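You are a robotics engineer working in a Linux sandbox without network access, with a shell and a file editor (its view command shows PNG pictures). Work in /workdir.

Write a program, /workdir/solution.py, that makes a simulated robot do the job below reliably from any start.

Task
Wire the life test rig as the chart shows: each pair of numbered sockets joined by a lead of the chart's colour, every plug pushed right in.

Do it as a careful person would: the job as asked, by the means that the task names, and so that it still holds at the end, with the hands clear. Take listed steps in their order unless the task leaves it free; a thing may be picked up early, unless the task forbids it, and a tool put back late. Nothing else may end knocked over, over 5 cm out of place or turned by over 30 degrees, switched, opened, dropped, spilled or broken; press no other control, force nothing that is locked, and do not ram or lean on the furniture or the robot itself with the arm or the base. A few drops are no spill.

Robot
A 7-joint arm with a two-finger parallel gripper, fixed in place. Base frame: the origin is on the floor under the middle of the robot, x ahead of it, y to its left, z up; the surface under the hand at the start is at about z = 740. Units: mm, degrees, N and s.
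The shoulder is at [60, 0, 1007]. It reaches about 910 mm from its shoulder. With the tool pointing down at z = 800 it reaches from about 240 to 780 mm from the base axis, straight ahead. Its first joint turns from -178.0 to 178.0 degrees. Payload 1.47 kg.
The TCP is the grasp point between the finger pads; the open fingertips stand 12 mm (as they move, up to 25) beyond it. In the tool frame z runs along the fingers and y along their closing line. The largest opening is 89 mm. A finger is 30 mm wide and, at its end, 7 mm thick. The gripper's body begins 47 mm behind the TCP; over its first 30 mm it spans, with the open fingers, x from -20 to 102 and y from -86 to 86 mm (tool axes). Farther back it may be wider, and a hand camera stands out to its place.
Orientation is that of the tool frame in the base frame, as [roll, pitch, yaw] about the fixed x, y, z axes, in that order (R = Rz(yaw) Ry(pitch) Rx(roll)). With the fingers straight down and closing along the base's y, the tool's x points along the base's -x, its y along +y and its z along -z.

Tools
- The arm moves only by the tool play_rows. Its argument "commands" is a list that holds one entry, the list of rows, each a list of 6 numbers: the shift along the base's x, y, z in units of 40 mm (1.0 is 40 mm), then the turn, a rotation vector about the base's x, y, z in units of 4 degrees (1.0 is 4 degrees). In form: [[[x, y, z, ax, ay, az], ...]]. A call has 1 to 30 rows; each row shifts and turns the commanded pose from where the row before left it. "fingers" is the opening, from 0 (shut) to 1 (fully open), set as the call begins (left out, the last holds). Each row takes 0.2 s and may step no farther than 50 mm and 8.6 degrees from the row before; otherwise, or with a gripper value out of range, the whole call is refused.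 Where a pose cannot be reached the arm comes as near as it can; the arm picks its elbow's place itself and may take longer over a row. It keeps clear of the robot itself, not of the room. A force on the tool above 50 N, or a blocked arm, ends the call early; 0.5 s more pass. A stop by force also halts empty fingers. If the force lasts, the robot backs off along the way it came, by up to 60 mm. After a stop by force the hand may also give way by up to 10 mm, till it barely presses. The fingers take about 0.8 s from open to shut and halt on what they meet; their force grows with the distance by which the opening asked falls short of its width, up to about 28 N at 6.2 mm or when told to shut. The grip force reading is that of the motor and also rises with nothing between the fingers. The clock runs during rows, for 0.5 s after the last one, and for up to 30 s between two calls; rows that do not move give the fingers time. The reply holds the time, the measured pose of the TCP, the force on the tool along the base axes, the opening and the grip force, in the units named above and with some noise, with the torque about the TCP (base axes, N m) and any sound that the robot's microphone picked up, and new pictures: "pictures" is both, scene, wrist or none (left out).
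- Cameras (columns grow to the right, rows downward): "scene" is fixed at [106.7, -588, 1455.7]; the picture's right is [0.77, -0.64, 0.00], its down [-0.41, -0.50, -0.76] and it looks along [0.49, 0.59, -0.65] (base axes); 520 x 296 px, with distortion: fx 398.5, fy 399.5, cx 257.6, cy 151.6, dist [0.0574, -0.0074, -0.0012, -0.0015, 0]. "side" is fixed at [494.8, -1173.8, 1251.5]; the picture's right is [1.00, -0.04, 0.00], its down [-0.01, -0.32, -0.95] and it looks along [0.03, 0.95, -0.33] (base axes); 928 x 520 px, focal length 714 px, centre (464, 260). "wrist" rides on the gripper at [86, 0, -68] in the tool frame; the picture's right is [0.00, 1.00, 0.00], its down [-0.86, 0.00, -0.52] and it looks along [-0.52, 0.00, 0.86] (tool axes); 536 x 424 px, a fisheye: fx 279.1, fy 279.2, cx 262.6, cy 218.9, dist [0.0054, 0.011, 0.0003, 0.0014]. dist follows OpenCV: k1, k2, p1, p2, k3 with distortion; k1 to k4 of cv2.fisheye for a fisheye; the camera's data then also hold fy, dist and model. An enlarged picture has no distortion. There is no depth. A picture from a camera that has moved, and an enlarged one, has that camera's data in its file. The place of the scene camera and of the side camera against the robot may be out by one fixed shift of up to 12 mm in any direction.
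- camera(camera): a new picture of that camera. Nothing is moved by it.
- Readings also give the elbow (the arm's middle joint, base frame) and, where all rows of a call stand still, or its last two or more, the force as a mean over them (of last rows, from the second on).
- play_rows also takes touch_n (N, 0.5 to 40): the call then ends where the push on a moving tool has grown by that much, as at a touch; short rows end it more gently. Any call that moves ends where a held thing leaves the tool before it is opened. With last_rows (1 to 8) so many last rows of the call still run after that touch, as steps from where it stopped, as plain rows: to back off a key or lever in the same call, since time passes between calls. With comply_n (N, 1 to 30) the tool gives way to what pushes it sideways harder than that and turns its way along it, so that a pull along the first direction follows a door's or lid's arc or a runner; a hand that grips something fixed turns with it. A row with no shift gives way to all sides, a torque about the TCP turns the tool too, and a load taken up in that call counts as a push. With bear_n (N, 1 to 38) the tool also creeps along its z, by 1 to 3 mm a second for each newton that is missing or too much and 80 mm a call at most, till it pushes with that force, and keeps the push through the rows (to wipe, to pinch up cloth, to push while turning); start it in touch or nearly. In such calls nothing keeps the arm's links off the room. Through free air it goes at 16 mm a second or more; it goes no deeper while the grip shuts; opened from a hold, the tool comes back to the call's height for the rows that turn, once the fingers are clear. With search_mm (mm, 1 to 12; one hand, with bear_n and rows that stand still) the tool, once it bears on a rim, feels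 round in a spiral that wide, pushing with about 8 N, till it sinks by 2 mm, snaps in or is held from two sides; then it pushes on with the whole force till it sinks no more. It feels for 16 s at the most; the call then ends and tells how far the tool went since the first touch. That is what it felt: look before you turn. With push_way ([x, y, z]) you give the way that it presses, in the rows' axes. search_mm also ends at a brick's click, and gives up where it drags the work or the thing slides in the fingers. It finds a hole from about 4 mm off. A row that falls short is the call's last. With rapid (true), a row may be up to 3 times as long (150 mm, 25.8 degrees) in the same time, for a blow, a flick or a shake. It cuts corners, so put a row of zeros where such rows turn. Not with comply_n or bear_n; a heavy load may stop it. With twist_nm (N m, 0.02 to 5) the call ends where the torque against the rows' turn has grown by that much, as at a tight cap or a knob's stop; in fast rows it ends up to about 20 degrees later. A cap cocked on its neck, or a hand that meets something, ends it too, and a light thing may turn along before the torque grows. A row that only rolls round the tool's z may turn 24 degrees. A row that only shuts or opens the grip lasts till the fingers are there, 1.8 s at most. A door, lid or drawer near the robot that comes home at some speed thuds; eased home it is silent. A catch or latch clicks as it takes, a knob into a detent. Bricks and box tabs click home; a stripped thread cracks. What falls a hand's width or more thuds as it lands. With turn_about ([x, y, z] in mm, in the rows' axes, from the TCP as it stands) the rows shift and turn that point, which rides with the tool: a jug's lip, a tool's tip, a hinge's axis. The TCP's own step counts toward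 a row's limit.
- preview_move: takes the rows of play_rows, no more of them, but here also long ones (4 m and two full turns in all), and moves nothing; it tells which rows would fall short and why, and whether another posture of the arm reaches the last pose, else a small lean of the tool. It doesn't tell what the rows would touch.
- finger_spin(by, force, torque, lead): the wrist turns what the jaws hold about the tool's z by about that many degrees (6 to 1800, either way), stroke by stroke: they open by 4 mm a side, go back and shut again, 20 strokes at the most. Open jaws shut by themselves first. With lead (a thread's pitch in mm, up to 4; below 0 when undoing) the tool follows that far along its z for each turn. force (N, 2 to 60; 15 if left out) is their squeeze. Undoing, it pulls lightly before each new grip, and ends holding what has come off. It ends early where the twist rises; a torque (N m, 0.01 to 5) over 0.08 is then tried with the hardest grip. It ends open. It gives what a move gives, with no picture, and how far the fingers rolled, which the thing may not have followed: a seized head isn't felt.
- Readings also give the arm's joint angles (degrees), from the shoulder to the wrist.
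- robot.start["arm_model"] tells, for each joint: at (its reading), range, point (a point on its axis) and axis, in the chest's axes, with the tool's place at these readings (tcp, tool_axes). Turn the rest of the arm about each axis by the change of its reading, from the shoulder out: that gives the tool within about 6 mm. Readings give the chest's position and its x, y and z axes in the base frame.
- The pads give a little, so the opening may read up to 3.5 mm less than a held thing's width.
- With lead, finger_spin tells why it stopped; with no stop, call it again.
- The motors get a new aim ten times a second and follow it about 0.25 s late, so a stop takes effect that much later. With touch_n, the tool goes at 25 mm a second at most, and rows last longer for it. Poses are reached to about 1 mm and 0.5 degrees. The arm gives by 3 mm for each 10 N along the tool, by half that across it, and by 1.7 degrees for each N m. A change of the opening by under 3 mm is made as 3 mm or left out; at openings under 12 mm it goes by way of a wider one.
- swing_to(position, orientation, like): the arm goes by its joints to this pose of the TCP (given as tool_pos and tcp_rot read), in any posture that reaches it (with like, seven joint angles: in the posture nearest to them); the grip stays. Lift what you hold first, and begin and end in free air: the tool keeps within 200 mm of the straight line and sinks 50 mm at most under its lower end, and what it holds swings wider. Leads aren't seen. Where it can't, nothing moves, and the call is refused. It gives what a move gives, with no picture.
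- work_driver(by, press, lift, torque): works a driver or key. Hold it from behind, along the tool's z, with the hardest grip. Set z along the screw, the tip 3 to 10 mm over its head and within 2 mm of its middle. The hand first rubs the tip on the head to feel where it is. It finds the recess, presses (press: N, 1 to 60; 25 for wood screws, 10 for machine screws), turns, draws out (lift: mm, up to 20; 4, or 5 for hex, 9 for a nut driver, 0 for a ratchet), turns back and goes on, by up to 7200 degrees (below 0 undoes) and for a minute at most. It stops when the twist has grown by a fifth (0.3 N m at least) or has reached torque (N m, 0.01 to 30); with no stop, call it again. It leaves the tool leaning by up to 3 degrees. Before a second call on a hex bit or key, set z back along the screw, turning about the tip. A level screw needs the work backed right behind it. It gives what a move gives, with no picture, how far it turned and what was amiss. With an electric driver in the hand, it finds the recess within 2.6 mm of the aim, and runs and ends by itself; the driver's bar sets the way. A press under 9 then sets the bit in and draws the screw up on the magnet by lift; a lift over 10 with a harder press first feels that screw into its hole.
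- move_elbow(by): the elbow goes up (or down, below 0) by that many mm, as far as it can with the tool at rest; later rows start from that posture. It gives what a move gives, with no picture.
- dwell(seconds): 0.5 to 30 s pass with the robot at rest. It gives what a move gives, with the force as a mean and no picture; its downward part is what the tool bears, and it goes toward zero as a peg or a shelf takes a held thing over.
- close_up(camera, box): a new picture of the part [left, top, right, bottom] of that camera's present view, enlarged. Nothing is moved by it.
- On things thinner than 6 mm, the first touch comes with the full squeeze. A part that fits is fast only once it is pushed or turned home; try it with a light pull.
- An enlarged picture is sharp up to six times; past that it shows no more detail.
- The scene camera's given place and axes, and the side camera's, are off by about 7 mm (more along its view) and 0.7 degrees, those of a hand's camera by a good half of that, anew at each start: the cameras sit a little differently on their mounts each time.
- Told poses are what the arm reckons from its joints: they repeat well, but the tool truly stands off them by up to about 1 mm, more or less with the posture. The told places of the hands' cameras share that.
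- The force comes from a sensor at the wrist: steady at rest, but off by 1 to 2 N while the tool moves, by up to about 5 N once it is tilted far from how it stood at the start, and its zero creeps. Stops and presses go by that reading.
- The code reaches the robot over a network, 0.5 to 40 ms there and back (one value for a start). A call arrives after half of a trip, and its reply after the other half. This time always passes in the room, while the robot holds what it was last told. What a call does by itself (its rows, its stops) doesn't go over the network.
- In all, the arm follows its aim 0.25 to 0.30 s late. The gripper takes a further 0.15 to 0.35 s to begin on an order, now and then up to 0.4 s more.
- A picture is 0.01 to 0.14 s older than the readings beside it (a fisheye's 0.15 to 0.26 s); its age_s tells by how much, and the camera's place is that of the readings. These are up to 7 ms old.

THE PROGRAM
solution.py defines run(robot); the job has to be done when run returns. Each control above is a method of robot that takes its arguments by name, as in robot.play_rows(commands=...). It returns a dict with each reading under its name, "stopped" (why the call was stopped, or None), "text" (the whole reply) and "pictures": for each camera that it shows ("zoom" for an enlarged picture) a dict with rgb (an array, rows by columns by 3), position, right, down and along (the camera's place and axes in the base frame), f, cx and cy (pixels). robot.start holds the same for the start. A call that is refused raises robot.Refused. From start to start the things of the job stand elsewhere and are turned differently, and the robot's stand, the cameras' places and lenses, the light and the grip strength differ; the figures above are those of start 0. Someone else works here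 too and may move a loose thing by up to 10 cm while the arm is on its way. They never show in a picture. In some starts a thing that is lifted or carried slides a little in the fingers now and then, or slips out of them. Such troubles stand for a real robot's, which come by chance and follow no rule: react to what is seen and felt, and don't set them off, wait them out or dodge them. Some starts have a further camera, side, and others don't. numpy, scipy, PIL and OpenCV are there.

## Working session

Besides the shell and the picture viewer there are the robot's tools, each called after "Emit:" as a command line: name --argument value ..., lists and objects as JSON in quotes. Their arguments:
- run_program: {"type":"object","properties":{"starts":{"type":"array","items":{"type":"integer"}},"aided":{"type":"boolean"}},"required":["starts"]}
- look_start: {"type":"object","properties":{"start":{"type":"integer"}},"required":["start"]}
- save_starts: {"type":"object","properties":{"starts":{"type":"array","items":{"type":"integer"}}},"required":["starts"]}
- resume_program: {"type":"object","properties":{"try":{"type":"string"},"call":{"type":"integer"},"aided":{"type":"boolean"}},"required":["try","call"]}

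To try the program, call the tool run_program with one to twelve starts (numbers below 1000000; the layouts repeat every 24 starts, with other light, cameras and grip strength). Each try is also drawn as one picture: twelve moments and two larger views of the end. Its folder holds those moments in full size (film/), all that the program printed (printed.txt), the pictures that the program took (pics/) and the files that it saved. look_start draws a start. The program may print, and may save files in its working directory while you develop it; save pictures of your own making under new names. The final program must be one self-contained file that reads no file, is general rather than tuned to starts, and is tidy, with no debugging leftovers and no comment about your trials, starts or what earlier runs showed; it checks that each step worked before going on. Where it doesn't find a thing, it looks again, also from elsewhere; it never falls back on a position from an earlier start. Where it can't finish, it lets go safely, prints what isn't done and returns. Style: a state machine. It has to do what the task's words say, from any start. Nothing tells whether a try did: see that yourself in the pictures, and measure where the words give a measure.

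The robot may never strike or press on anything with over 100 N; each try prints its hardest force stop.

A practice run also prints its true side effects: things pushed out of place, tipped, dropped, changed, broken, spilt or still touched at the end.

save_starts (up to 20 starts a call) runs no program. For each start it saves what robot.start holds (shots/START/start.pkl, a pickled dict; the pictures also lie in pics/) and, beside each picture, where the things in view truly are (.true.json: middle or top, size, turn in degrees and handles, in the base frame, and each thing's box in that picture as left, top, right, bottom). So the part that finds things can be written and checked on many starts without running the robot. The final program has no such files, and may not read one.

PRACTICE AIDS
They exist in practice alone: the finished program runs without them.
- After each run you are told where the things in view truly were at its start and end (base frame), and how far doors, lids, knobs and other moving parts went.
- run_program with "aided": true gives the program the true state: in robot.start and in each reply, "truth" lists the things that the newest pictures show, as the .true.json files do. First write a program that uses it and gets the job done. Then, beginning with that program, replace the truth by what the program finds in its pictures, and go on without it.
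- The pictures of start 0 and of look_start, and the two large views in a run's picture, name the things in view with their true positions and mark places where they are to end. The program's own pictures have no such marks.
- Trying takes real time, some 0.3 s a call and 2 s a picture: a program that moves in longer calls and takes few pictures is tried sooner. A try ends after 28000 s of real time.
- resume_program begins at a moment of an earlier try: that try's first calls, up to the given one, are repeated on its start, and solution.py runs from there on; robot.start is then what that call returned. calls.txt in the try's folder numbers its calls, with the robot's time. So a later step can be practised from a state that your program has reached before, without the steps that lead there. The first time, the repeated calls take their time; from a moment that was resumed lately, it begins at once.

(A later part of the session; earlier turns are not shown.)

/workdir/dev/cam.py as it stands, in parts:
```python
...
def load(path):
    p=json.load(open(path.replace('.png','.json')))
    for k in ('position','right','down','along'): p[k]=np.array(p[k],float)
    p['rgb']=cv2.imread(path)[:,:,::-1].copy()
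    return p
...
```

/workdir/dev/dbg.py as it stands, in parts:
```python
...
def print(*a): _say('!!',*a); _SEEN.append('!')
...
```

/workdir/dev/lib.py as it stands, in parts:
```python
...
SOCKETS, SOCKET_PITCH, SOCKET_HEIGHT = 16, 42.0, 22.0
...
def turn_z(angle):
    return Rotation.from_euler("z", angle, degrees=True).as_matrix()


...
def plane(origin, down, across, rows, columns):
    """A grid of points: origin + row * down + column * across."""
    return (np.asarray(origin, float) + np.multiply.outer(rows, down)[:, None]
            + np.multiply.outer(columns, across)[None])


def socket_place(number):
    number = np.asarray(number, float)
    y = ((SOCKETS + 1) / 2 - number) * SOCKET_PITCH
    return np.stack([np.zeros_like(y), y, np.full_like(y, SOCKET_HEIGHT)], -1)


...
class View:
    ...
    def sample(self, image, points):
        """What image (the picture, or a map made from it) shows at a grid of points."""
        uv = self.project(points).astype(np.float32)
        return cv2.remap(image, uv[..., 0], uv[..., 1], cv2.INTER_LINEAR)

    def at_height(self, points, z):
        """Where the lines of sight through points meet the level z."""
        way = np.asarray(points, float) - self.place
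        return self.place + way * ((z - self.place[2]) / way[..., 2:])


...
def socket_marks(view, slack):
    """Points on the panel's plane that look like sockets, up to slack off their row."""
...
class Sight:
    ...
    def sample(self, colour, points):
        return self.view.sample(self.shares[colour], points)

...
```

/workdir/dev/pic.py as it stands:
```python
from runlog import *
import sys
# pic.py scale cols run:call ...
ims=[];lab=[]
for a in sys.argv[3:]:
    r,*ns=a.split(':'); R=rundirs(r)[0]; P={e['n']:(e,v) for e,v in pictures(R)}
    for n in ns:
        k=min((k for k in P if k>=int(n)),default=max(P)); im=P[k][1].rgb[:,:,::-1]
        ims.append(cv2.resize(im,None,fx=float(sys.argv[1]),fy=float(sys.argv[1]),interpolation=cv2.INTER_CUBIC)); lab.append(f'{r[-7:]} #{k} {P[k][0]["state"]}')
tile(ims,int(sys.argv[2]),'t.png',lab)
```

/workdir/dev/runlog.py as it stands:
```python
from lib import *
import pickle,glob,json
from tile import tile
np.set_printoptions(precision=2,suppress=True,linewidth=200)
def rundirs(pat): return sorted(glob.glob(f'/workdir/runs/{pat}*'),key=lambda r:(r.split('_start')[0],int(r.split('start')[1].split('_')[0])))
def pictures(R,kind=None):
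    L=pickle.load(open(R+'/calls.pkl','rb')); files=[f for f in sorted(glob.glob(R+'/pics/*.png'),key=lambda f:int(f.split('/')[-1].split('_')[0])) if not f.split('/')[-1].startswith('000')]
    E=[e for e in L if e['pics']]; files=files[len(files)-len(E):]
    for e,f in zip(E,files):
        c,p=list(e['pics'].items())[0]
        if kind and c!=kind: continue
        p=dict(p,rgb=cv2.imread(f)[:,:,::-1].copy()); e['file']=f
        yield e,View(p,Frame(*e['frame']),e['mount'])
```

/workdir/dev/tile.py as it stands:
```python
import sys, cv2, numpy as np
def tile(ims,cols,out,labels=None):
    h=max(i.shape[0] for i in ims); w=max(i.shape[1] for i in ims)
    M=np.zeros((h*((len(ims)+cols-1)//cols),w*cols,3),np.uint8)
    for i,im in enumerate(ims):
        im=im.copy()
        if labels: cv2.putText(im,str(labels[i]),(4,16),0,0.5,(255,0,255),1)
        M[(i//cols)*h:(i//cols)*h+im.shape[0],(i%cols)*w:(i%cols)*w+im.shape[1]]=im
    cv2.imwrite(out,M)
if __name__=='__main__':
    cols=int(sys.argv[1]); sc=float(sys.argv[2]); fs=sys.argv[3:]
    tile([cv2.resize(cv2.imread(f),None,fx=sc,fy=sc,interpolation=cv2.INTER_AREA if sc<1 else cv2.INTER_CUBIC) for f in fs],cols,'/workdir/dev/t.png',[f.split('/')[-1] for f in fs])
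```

View /workdir/start0/pics/000_scene.png

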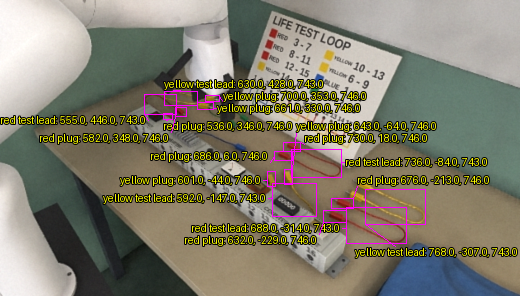

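View /workdir/start0/pics/000_side.png

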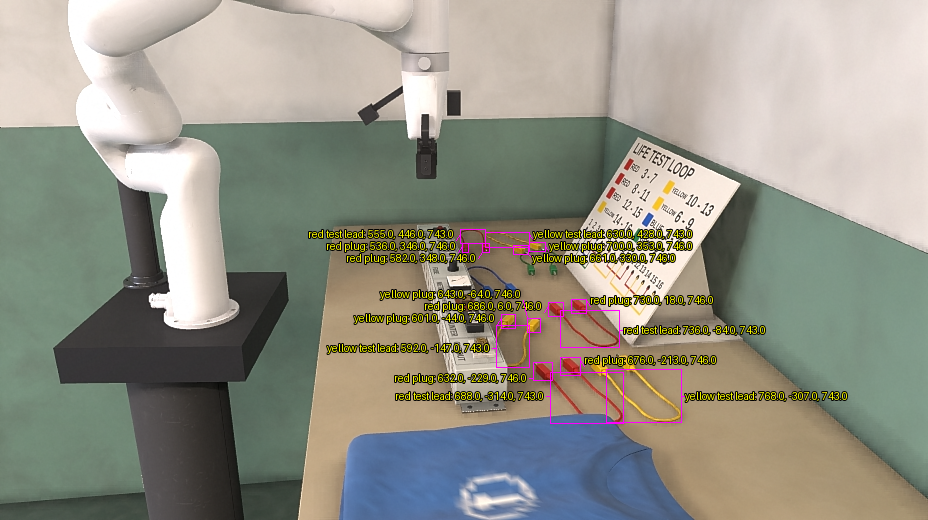

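```bash
cd /workdir/runs && ls; ls 017_start0 017_start0/film; cat 018_start2/trace.txt | cut -c1-190 | head -90
```

```text
003_start0
004_start0
005_start0
006_start0
007_start0
008_start0
009_start0
010_start0
011_start0
011_start16
012_start10
012_start12
012_start15
012_start21
012_start4
012_start6
012_start7
012_start8
013_start0
014_start0
014_start10
014_start4
014_start7
015_start0
016_start0
017_start0
017_start10
017_start12
017_start21
017_start4
017_start7
018_start1
018_start12
018_start2
018_start21
018_start3
018_start4
018_start5
018_start7
019_start4
020_start4
017_start0:
calls.pkl
calls.txt
film
film.png
pics
printed.txt
solution.py
trace.txt

017_start0/film:
00_0s.png
01_30s.png
02_57s.png
03_96s.png
04_126s.png
05_168s.png
06_210s.png
07_268s.png
08_338s.png
09_475s.png
10_593s.png
11_705s.png
#1-4 t=4 find_rig 
#5-16 t=24 calibrate 
#17-19 t=32 touch_table [453.2  44.  740.3] 6.91 [-1.8  3.5  1.5  0.1 -0.1  0. ]
#20-24 t=42 read_chart 
#25-30 t=48 survey 
#31-34 t=54 choose_link ('yellow', 14, 16) plug [ 207.2 -287.1] h=76 d=0.8 clut=0 top=True roll=0.0
#35-36 t=61 look_closely ('yellow', 14, 16) plug [ 207. -288.] h=77 d=1.2 clut=0 top=False roll=0.0
#37-39 t=66 grasp w=12.8 z=26.3 J [ -11  -14 -110]
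#40-42 t=83 carry_lead 
   grip seen [ 7.4 22.3  7.2] exp [ 6.  19.8  0. ]
#43-44 t=86 check_grip 
   #47 in row 4: it sank and bears again, or is held from two sides;  | None [7.6, 0.7, 1.3] [-1.0, -1.2, -0.7]
#45-48 t=99 insert 16 depth 10.6 pose [43.8 -0.1  1.4 -6.4] J [ -8 -26 -47]
   #51 in row 23: the force on the tool changed by as much as was ask | None  [-3.6, 0.2, 1.6]
#49-53 t=110 push_home 16 depth -13.5 pose [39.  -0.   0.1  0. ]
#54-54 t=111 withdraw 
#55-59 t=118 survey gaps 16:4.0
#60-62 t=124 inspect_plug gaps 16:4.5
   #65 in row 22: the force on the tool changed by as much as was ask | None  [-2.5, -1.0, -0.1]
#63-67 t=135 push_home 16 depth -13.5 pose [39.5 -0.  -0.1  0.2]
#68-68 t=136 withdraw 
#69-74 t=144 survey gaps 16:4.0
#75-77 t=150 inspect_plug gaps 16:4.5
   #80 in row 26: the force on the tool changed by as much as was ask | snap  [-3.1, 0.7, 1.3]
   #81 in row 2: the held thing left the tool; the commanded pose is  | None  [0.5, -0.1, -0.3]
#78-81 t=160 push_home 16 depth -9.7 pose [36.8 -0.4  0.2 -0.6]
!! push_home: stopped in row 2: the held thing left the tool; the commanded pose is now the measured one
#82-83 t=164 recover 
#84-89 t=171 survey gaps 16:0.0
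#90-89 t=171 choose_link ('yellow', 14, 16) plug [ 207. -288.] h=77 d=1.2 clut=0 top=False roll=0.0
#90-92 t=175 find_second_plug ('yellow', 14, 16) plug [-99.3 -71.8] h=110 d=0.7 clut=0 top=True roll=0.0
#93-94 t=180 look_closely ('yellow', 14, 16) plug [-98.5 -73.3] h=110 d=1.2 clut=0 top=False roll=0.0
#95-97 t=184 grasp w=12.8 z=25.7 J [  18  -28 -122]
#98-99 t=188 bring_plug 
   grip seen [ 7.1 19.7  3.2] exp [ 6.  19.2  0. ]
#100-101 t=190 check_grip 
   #104 in row 4: it sank and bears again, or is held from two sides;  | snap [14.0, 1.9, 1.5] [-0.4, -0.8, -0.8]
#102-105 t=199 insert 14 depth 14.9 pose [42.3 -0.5 -0.1 -2.4] J [ -1 -23 -37]
#106-106 t=200 withdraw 
#107-112 t=208 survey gaps 14:0.5 16:0.0
#113-116 t=214 choose_link ('red', 12, 15) plug [ 158.6 -262.6] h=72 d=0.6 clut=0 top=True roll=0.0
#117-118 t=220 look_closely ('red', 12, 15) plug [ 159.  -262.9] h=72 d=1.3 clut=0 top=False roll=0.0
#119-121 t=225 grasp w=12.8 z=25.4 J [-23   4 -96]
#122-124 t=242 carry_lead 
   grip seen [ 6.1 20.4  5.1] exp [ 6.  18.9  0. ]
#125-126 t=245 check_grip 
   #129 in row 4: it sank and bears again, or is held from two sides;  | None [10.9, 1.0, 1.6] [0.1, -0.8, -0.6]
#127-130 t=256 insert 15 depth 11.0 pose [42.4 -1.  -0.1 -3.5] J [-29  -1 -32]
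   #133 in row 23: the force on the tool changed by as much as was ask | None  [-3.3, 0.0, 0.8]
#131-135 t=266 push_home 15 depth -14.8 pose [38.8 -0.   0.1  0.1]
#136-136 t=268 withdraw 
#137-141 t=274 survey gaps 14:0.5 15:4.0 16:0.0
#142-144 t=281 inspect_plug gaps 15:4.0
   #147 in row 21: the force on the tool changed by as much as was ask | None  [-3.0, -0.4, -0.5]
#145-149 t=291 push_home 15 depth -14.4 pose [39.8  0.2 -0.5  0.8]
#150-150 t=292 withdraw 
#151-155 t=299 survey gaps 14:0.5 15:4.5 16:0.0
#156-158 t=305 inspect_plug gaps 15:4.5
   #161 in row 22: the force on the tool changed by as much as was ask | None  [-3.3, -0.4, 1.3]
#159-163 t=316 push_home 15 depth -14.5 pose [39.6  0.3 -0.2  0.2]
#164-164 t=318 withdraw 
#165-170 t=325 survey gaps 14:1.5 15:5.0 16:1.0
#171-173 t=332 inspect_plug gaps 15:4.5
   #176 in row 21: the force on the tool changed by as much as was ask | None  [-3.3, -0.1, 1.2]
#174-178 t=342 push_home 15 depth -14.5 pose [39.2  0.1 -0.   0.1]
#179-179 t=344 withdraw 
#180-185 t=352 survey gaps 14:0.0 15:4.5 16:0.0
#186-188 t=358 inspect_plug gaps 15:4.5
   #191 in row 21: the force on the tool changed by as much as was ask | None  [-2.2, 0.1, -0.6]
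#189-193 t=368 push_home 15 depth -14.5 pose [39.9  0.6 -0.6  0.4]
#194-194 t=370 withdraw 
#195-199 t=376 survey gaps 14:1.0 15:4.5 16:0.5
#200-202 t=382 inspect_plug gaps 15:4.5
   #205 in row 22: the force on the tool changed by as much as was ask | None  [-2.9, 0.5, 1.2]
#203-207 t=393 push_home 15 depth -15.0 pose [38.8  0.2  0.   0.1]
#208-208 t=394 withdraw 
#209-214 t=402 survey gaps 14:0.5 15:4.5 16:0.0
#215-217 t=408 inspect_plug gaps 15:4.5
   #220 in row 22: the force on the tool changed by as much as was ask | None  [-2.6, 0.2, 1.0]
#218-222 t=419 push_home 15 depth -14.9 pose [39.  -0.   0.1  0. ]
#223-223 t=420 withdraw 
#224-229 t=428 survey gaps 14:1.0 15:4.5 16:0.5
#230-232 t=434 inspect_plug gaps 15:4.5
   #235 in row 22: the force on the tool changed by as much as was ask | None  [-2.9, 0.2, 1.5]
#233-237 t=444 push_home 15 depth -15.0 pose [39.1 -0.1 -0.2  0.1]
#238-238 t=446 withdraw 
#239-244 t=454 survey gaps 14:0.5 15:5.0 16:0.0
#245-247 t=460 inspect_plug gaps 15:4.5
   #250 in row 22: the force on the tool changed by as much as was ask | None  [-2.8, 0.3, 1.0]
#248-252 t=471 push_home 15 depth -14.7 pose [38.9 -0.  -0.2 -0. ]
```

View /workdir/runs/017_start0/film.png

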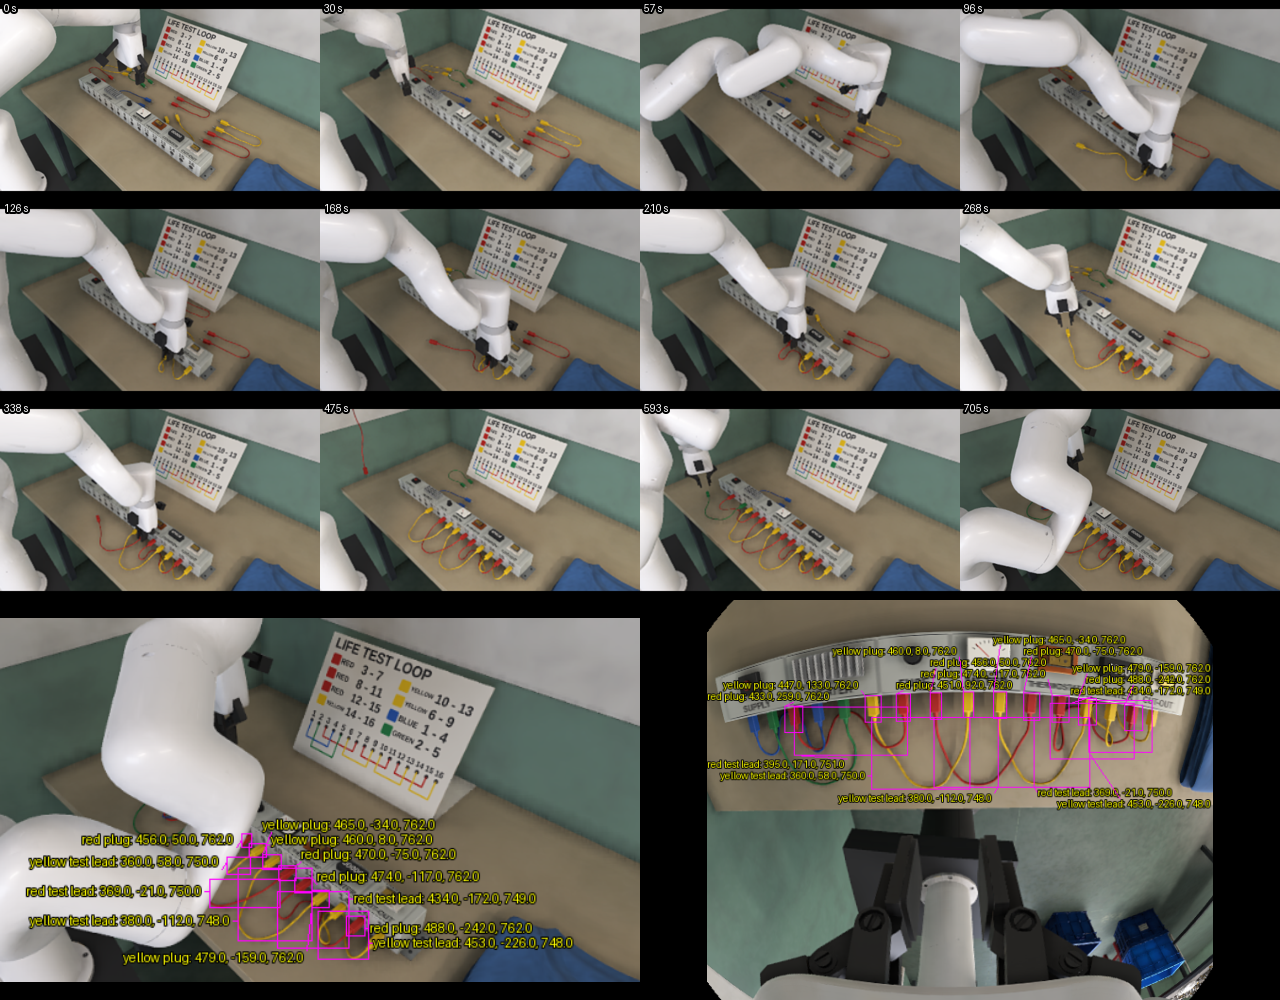

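```bash
cd /workdir/runs && cat 019_start4/printed.txt | cut -c1-200; cat 020_start4/printed.txt | cut -c1-200; python3 - <<'E'
import pickle
L=pickle.load(open('/workdir/runs/018_start2/calls.pkl','rb'))
for e in L:
    if e['n'] in (47,104,81): print(e['kw'].keys(), e['reply']['text'])
E
```

```text
behind tcp [-15.2  -0.1   0. ] ang [ 0.1 -0.1  0.2] f [ 0.3  0.4 -1.1] w 8.0 0.1  
8 tcp [-8.3  0.2 -0.2] ang [ 0.1 -0.1  0.1] f [ 0.3  0.  -0.7] w 8.0 0.0  
5 tcp [-5.2 -0.3 -0.2] ang [ 0.1 -0.1  0.2] f [ 0.3  0.1 -0.7] w 8.0 0.1  
2 tcp [-4.6 -0.1 -1.4] ang [-0.  -0.1 -0.2] f [-3.4 -0.1 -0.8] w 8.0 0.3  
-1 tcp [-4.4  0.1 -1.9] ang [-0.1 -0.1 -0.6] f [-8.3 -0.8  0.3] w 8.0 0.0  
-4 tcp [-4.1 -0.3 -2.6] ang [ 0.1 -0.1 -0.8] f [-13.8   0.4   1.2] w 8.0 0.2  
-7 tcp [-4.1 -0.1 -3.3] ang [-0.  -0.1 -1.2] f [-19.3   0.3   3.8] w 8.0 0.0  
-10 tcp [-4.  -0.1 -3.2] ang [-0.  -0.1 -1.4] f [-26.4  -0.2   9.9] w 8.0 0.2  
-13 tcp [-3.9 -0.1 -3.2] ang [-0.  -0.1 -1.7] f [-34.5   0.2  15.1] w 8.0 0.1  
-16 tcp [-3.8 -0.2 -3.2] ang [ 0.1 -0.  -1.9] f [-39.1   1.2  18.1] w 8.0 0.4  
bear tcp [-3.8 -0.2 -2. ] ang [-0.  -0.1 -1.7] f [-35.9   0.2  17.9] w 8.8 2.1  
search tcp [-2.9  0.3 -1.6] ang [-0.1 -1.6 -0.6] f [-6.8 -0.7 -1.8] w 8.4 0.7  
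start tcp [-5.2 -0.   0.1] ang [-0.   0.2 -0. ] f [ 0.1  0.1 -0.7] tq [-2.  3.  2.]  
[-2.8  0.   0.5  0.   0.   0. ] tcp [-4.6  0.1 -0.8] ang [-0.  -0.1 -0.3] f [-4.2 -0.6 -0.4] tq [ 2.9 12.   1. ]  
[-0.6 -0.2  1.8  0.   0.   0.2] tcp [-4.4 -0.1 -0.8] ang [-0.   0.  -0.4] f [-7.2  0.5 -0.6] tq [-0.1 19.   2. ]  
[ 1.6 -0.1  3.1  0.   0.   0.6] tcp [-4.6  0.1 -0.1] ang [-0.   0.1 -0.3] f [-8.7  0.7 -2.3] tq [-2.1 27.   2. ]  
[3.8 0.1 3.2 0.  0.  0.8] tcp [-4.3  0.2 -0.6] ang [-0.   0.1 -0.7] f [-12.2  -0.2  -2. ] tq [-1.2 34.   1. ]  
[ 6.  -0.   3.9  0.   0.   1.4] tcp [-4.4 -0.2 -1.4] ang [-0.  -0.1 -0.4] f [-15.7   0.4  -1.7] tq [-2.2 40.   3. ]  
[8.2 0.1 5.3 0.  0.  1.7] tcp [-4.3 -0.2 -0.5] ang [-0.   0.1 -0.3] f [-17.2   0.6  -3.3] tq [-4.2 48.   3. ]  
[10.4  0.2  5.5  0.   0.   1.9] tcp [-1.2  0.1 -0.8] ang [ 0.1 -0.   0.1] f [-16.   -0.1  -4. ] tq [-1.2 45.  -1. ] snap 
dict_keys(['commands', 'bear_n', 'search_mm', 'push_way']) time_s: 97.4
tool_pos: [466.3, -273.0, 784.1]
tcp_rot: [-178.6, 6.4, 6.8]
ft_force: [-1.0, -1.2, -0.7]
mean force: [-7.52, -1.43, 1.02]
wrist_torque: [0.02, 0.03, -0.01]
width: 13.2
grip_force: 27.5
joint angles: [-8.0, 25.7, -26.0, 117.7, 11.3, 45.4, -47.4]
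elbow: [225.0, -45.7, 1251.1]
joints allow a turn about the tool's z of: [250.0, -140.0]
the tool went since the first touch: [7.6, 0.7, 1.3]
chest position: [0.1, -0.1, 1007.1]
chest axes: [[1.0, 0.0001, 0.0], [-0.0001, 1.0, 0.0], [0.0, 0.0, 1.0]]
stopped in row 4: it sank and bears again, or is held from two sides; the commanded pose is now the measured one
dict_keys(['commands']) time_s: 159.7
tool_pos: [443.9, -274.9, 777.1]
tcp_rot: [-179.8, 0.6, 6.5]
ft_force: [0.5, -0.1, -0.3]
wrist_torque: [0.03, 0.04, 0.0]
width: 8.4
grip_force: 0.0
joint angles: [-12.1, 20.6, -23.2, 127.3, 13.4, 35.0, -51.6]
elbow: [201.0, -50.8, 1264.0]
joints allow a turn about the tool's z of: [260.0, -170.0]
chest position: [0.2, -0.1, 1007.1]
chest axes: [[1.0, 0.0, -0.0001], [0.0, 1.0, 0.0], [0.0001, 0.0, 1.0]]
stopped in row 2: the held thing left the tool; the commanded pose is now the measured one
dict_keys(['commands', 'bear_n', 'search_mm', 'push_way']) time_s: 197.4
tool_pos: [458.9, -188.4, 782.6]
tcp_rot: [179.9, 2.4, 6.4]
ft_force: [-0.4, -0.8, -0.8]
mean force: [-8.04, -1.4, 1.84]
wrist_torque: [0.02, 0.01, 0.02]
width: 12.8
grip_force: 28.1
joint angles: [-1.2, 15.7, -23.3, 132.8, 8.4, 35.2, -37.1]
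elbow: [185.2, -23.0, 1276.0]
joints allow a turn about the tool's z of: [250.0, -150.0]
the tool went since the first touch: [14.0, 1.9, 1.5]
chest position: [0.2, -0.1, 1007.1]
chest axes: [[1.0, 0.0001, 0.0], [-0.0001, 1.0, 0.0], [0.0, 0.0, 1.0]]
heard: snap
stopped in row 4: it sank and bears again, or is held from two sides; the commanded pose is now the measured one
```

```bash
cd /workdir/runs && for s in 1 3 21; do echo == $s; grep -n "green\|blue" 018_start$s/trace.txt | cut -c1-170 | head -8; done; head -5 018_start5/trace.txt
```

```text
== 1
288:#753-756 t=1352 choose_link ('green', 2, 5) plug [204.2 161.2] h=-82 d=0.4 clut=0 top=True roll=0.0
289:#757-758 t=1358 look_closely ('green', 2, 5) plug [204.2 160.8] h=-82 d=1.1 clut=0 top=False roll=0.0
328:#864-863 t=1543 choose_link ('green', 2, 5) plug [204.2 160.8] h=-82 d=1.1 clut=0 top=False roll=0.0
330:#871-870 t=1553 find_cable ('green', 2, 5) CABLE [-78.6 184.6] h=58 d=0.9 clut=57 top=False roll=0.0
331:#871-872 t=1558 look_closely ('green', 2, 5) CABLE [-78.8 180.7] h=80 d=1.8 clut=59 top=False roll=0.0
340:#892-891 t=1590 find_cable ('green', 2, 5) CABLE [-83.  191.6] h=-55 d=8.6 clut=51 top=False roll=0.0
341:#892-893 t=1594 look_closely ('green', 2, 5) CABLE [-82.9 192.4] h=-57 d=1.7 clut=45 top=False roll=0.0
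351:#914-913 t=1628 find_cable ('green', 2, 5) CABLE [-92.7 225.4] h=-82 d=5.9 clut=1 top=False roll=0.0
== 3
355:#972-975 t=1750 choose_link ('green', 2, 5) plug [214.9  39. ] h=-89 d=1.0 clut=0 top=True roll=0.0
356:#976-977 t=1756 look_closely ('green', 2, 5) plug [214.4  39.6] h=-90 d=1.1 clut=0 top=False roll=0.0
364:#991-992 t=1794 find_second_plug ('green', 2, 5) plug [-65.7 358.8] h=58 d=0.9 clut=0 top=True roll=0.0
365:#993-994 t=1798 look_closely ('green', 2, 5) plug [-66.7 355.7] h=60 d=1.4 clut=0 top=False roll=0.0
382:#1035-1038 t=1878 choose_link ('blue', 1, 4) plug [179.4  53.4] h=-99 d=1.0 clut=0 top=True roll=0.0
383:#1039-1040 t=1883 look_closely ('blue', 1, 4) plug [179.6  54.8] h=-99 d=1.2 clut=0 top=False roll=0.0
392:#1061-1060 t=1929 find_cable ('blue', 1, 4) CABLE [-57.  231.3] h=-131 d=8.9 clut=33 top=False roll=4.0
393:#1061-1062 t=1936 look_closely ('blue', 1, 4) CABLE [-59.5 224.1] h=240 d=1.8 clut=127 top=False roll=4.0
== 21
295:#750-753 t=1385 choose_link ('green', 2, 5) plug [228.3  -3.6] h=-88 d=1.2 clut=0 top=True roll=0.0
296:#754-755 t=1391 look_closely ('green', 2, 5) plug [227.8  -1.8] h=-89 d=1.1 clut=0 top=False roll=0.0
304:#769-771 t=1431 find_second_plug ('green', 2, 5) plug [-73.6 347.2] h=59 d=0.7 clut=0 top=True roll=0.0
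305:#772-773 t=1434 look_closely ('green', 2, 5) plug [-74.1 345.6] h=58 d=1.3 clut=0 top=False roll=0.0
314:#791-794 t=1467 choose_link ('blue', 1, 4) plug [154.   98.1] h=-77 d=0.8 clut=0 top=True roll=0.0
315:#795-796 t=1472 look_closely ('blue', 1, 4) plug [153.9  98.9] h=-76 d=1.2 clut=0 top=False roll=0.0
326:#822-821 t=1528 find_cable ('blue', 1, 4) CABLE [-67.1 183.7] h=-35 d=10.6 clut=50 top=False roll=0.0
327:#822-825 t=1536 look_closely ('blue', 1, 4) CABLE [-62.9 187.5] h=359 d=1.7 clut=4 top=False roll=0.0
#1-3 t=4 find_rig 
!! find_rig: the row of sockets isn't seen
#4-5 t=6 recover 
#6-10 t=9 find_rig 
!! find_rig: the row of sockets isn't seen
```

```bash
cd /workdir/dev && grep -n "find_second_plug" ../runs/018_start{1,3,21}/trace.txt | grep -i "green\|blue\|plug $" | cut -c1-120 | head; python3 pic.py 1 3 018_start1:866:868 018_start3:1055:1057 018_start21:816 018_start5:3
```

```text
../runs/018_start1/trace.txt:166:#452-459 t=822 find_second_plug 
../runs/018_start1/trace.txt:188:#509-515 t=908 find_second_plug 
../runs/018_start1/trace.txt:329:#864-870 t=1553 find_second_plug 
../runs/018_start1/trace.txt:339:#885-891 t=1590 find_second_plug 
../runs/018_start1/trace.txt:350:#907-913 t=1628 find_second_plug 
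../runs/018_start1/trace.txt:359:#926-932 t=1660 find_second_plug 
../runs/018_start1/trace.txt:370:#948-950 t=1691 find_second_plug ('green', 2, 5) plug [-55.5 287.3] h=26 d=0.5 clut=0 t
../runs/018_start1/trace.txt:389:#989-995 t=1776 find_second_plug 
../runs/018_start1/trace.txt:398:#1008-1014 t=1809 find_second_plug 
../runs/018_start1/trace.txt:405:#1029-1035 t=1843 find_second_plug 
```

View /workdir/dev/t.png

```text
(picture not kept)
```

```bash
cd /workdir/dev && cat > d10.py <<'E'
from runlog import *
ims=[]
for R in rundirs('018')+rundirs('017'):
    for e,v in pictures(R):
        if e['state']!='find_rig': break
        marks = v.at_height(socket_marks(v, 70), SOCKET_HEIGHT); marks = marks[np.abs(marks[:, 0]) < 90]
        row = socket_place(np.arange(1, SOCKETS + 1)); best=(0,)
        for left, right in itertools.permutations(marks, 2):
            span = left - right
            if span[1] < 0.98 * np.linalg.norm(span) or abs(np.linalg.norm(span) - np.ptp(row[:, 1])) > 30: continue
            yaw = np.degrees(np.arctan2(-span[0], span[1])); shift = (left + right) / 2 * [1, 1, 0]
            expected = row * np.linalg.norm(span) / np.ptp(row[:, 1]) @ turn_z(yaw).T + shift
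            miss = np.linalg.norm((expected[:, None] - marks)[..., :2], axis=-1).min(1)
            best=max(best,(np.exp(-(miss / 6) ** 2).sum(),np.linalg.norm(span),yaw,tuple(shift),tuple(miss.round())))
        print(R[-11:],v.place,len(marks),np.array(best[:3]),np.array(best[3]) if len(best)>3 else '',np.array(best[4],int) if len(best)>3 else '')
        if 'start5' in R:
            zs = np.arange(107,-63,-1.); ys = np.arange(490,-490,-1.)
            im=v.sample(v.rgb, plane([0, 0, 0], [0, 0, 1], [0, 1, 0], zs, ys))[:,:,::-1].copy()
            for m in socket_marks(v,70): cv2.circle(im,(int(490-m[1]),int(107-m[2])),2,(0,0,255),-1)
            ims.append(cv2.resize(im,None,fx=1.5,fy=1.5))
            if len(ims)<3: continue
        break
tile(ims,1,'t.png')
E
python3 d10.py
```

```text
/018_start1 [-170.7   16.2  319.3] 60 [ 15.49 630.69   0.22] [-1.04  7.55  0.  ] [0 0 1 1 1 1 1 2 2 2 1 1 1 1 0 0]
/018_start2 [-170.91  -90.01  319.7 ] 64 [ 15.94 628.93   0.92] [-0.42  5.97  0.  ] [0 0 1 0 1 0 1 0 0 0 1 0 0 0 0 0]
/018_start3 [-170.55  -85.57  319.7 ] 52 [ 15.44 637.39   1.21] [18.41  8.54  0.  ] [0 0 1 1 1 1 1 1 1 1 2 1 2 1 1 0]
/018_start4 [-170.85   69.48  319.6 ] 52 [ 15.01 630.35   1.28] [ -1.88 -12.29   0.  ] [0 0 1 2 2 2 2 2 2 2 2 1 1 1 1 0]
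/018_start5 [-169.4   68.   317.2] 45 [ 15.98 611.16   3.54] [-0.3  3.3  0. ] [0 0 0 0 0 0 0 0 0 0 0 0 0 0 0 0]
/018_start5 [-310.1 -433.3  887.6] 39 [ 14.29 641.75   3.29] [-6.27 15.45  0.  ] [ 0 41  2  4  1  1  0  1  0  0  0  0  0  0  0  0]
/018_start5 [-169.4   68.   317.2] 44 [ 15.98 611.13   3.54] [-0.25  3.31  0.  ] [0 0 0 0 0 0 0 0 0 0 0 0 0 0 0 0]
/018_start7 [-170.86  -87.95  319.7 ] 58 [ 15.08 627.9   -0.81] [7.63 9.13 0.  ] [0 0 1 2 2 2 2 2 2 2 2 1 1 1 1 0]
018_start12 [-171.55   18.36  319.5 ] 51 [ 13.12 621.74   1.87] [ -3.58 -33.92   0.  ] [0 1 2 2 3 3 4 4 4 4 3 3 2 2 1 0]
018_start21 [-171.26   -6.85  318.9 ] 52 [ 15.95 616.25   0.3 ] [3.37 2.54 0.  ] [0 1 1 0 0 0 0 0 0 0 0 0 0 0 0 0]
/017_start0 [-170.81  -86.26  318.9 ] 60 [ 15.71 620.09   1.1 ] [ 2.12 -9.85  0.  ] [0 0 1 1 0 1 1 1 1 1 1 1 1 0 0 0]
/017_start4 [-171.35   69.37  319.1 ] 54 [ 15.01 629.79   1.3 ] [ -2.29 -12.29   0.  ] [0 0 1 2 2 2 2 2 2 2 2 2 1 1 1 0]
/017_start7 [-170.95  -87.65  319.4 ] 58 [ 15.3  627.85  -0.78] [7.69 8.8  0.  ] [0 0 1 2 2 2 2 1 2 2 2 1 1 1 0 0]
017_start10 [-171.45   49.07  319.3 ] 50 [ 15.5  629.07   1.39] [ 3.95 25.55  0.  ] [0 1 1 1 1 1 1 1 2 1 1 1 1 1 0 0]
017_start12 [-171.43   18.86  319.5 ] 53 [ 14.   616.73   2.1 ] [-6.38  4.59  0.  ] [0 5 4 3 2 2 2 2 2 2 2 2 2 1 1 0]
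017_start21 [-170.98   -7.66  319.5 ] 55 [ 15.96 616.98   0.28] [3.66 2.51 0.  ] [0 0 0 0 0 1 0 0 0 0 0 0 0 0 0 0]
```

View /workdir/dev/t.png

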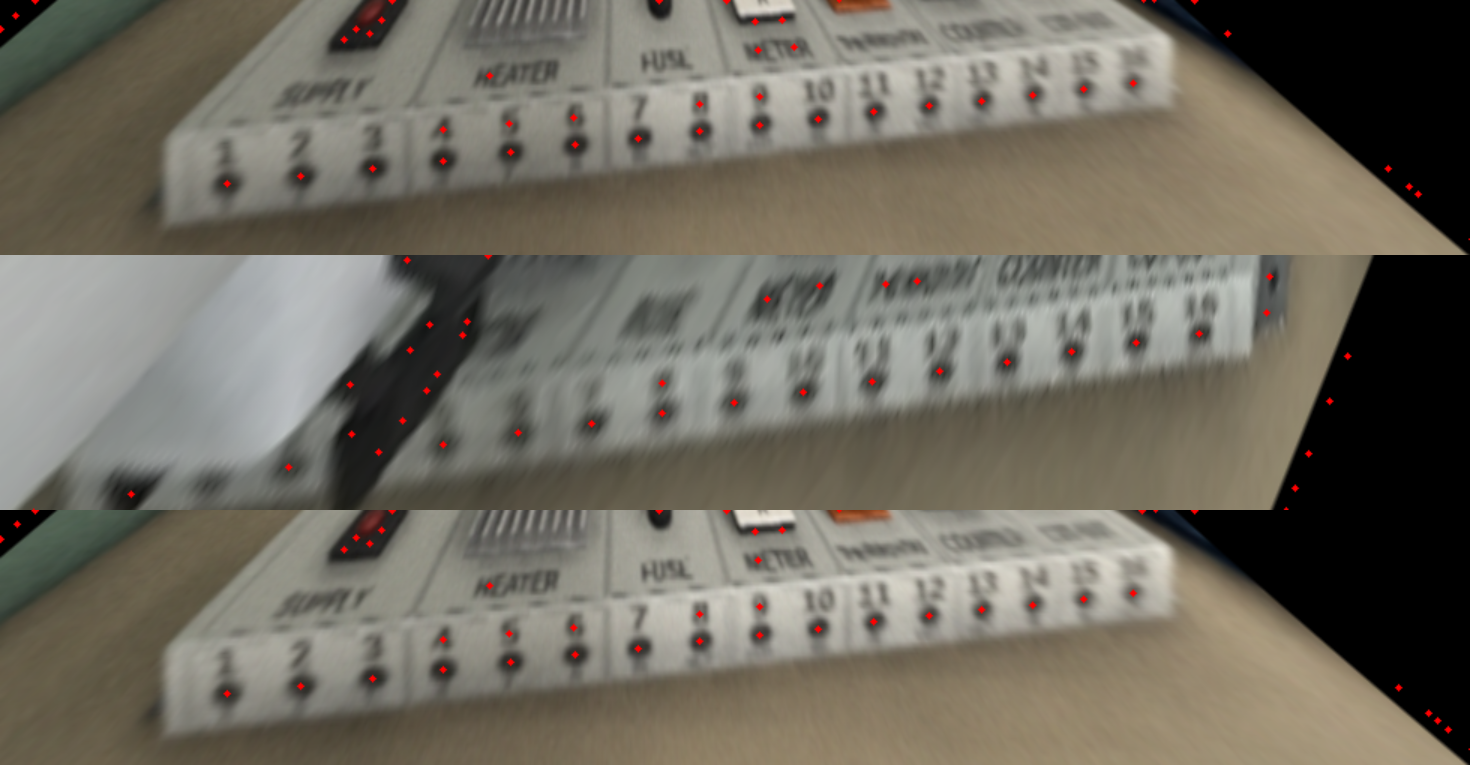

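```bash
cd /workdir/dev && cat > d11.py <<'E'
from runlog import *
import sys
# top-down crops at find_second_plug: run pattern, max count
ims=[];lab=[]
for a in sys.argv[2:]:
  for R in rundirs(a):
    last=None
    for e,v in pictures(R,'wrist'):
        if e['state']!='find_second_plug' or e['job']['link']==last: continue
        last=e['job']['link']; y=socket_place(last[2])[1]
        im=v.sample(v.rgb,plane([0,0,8],[1,0,0],[0,1,0],np.arange(20,-200,-1.),np.arange(y+310,y-70,-1.)))[:,:,::-1]
        ims.append(cv2.resize(im,None,fx=float(sys.argv[1]),fy=float(sys.argv[1]),interpolation=cv2.INTER_AREA)); lab.append(f'{R.split("start")[1]} #{e["n"]} {last[1:]}')
tile(ims,int(4/float(sys.argv[1])+.01),'t.png',lab)
E
python3 d11.py 1 018_start21 017_start10
```

```text
(no output)
```

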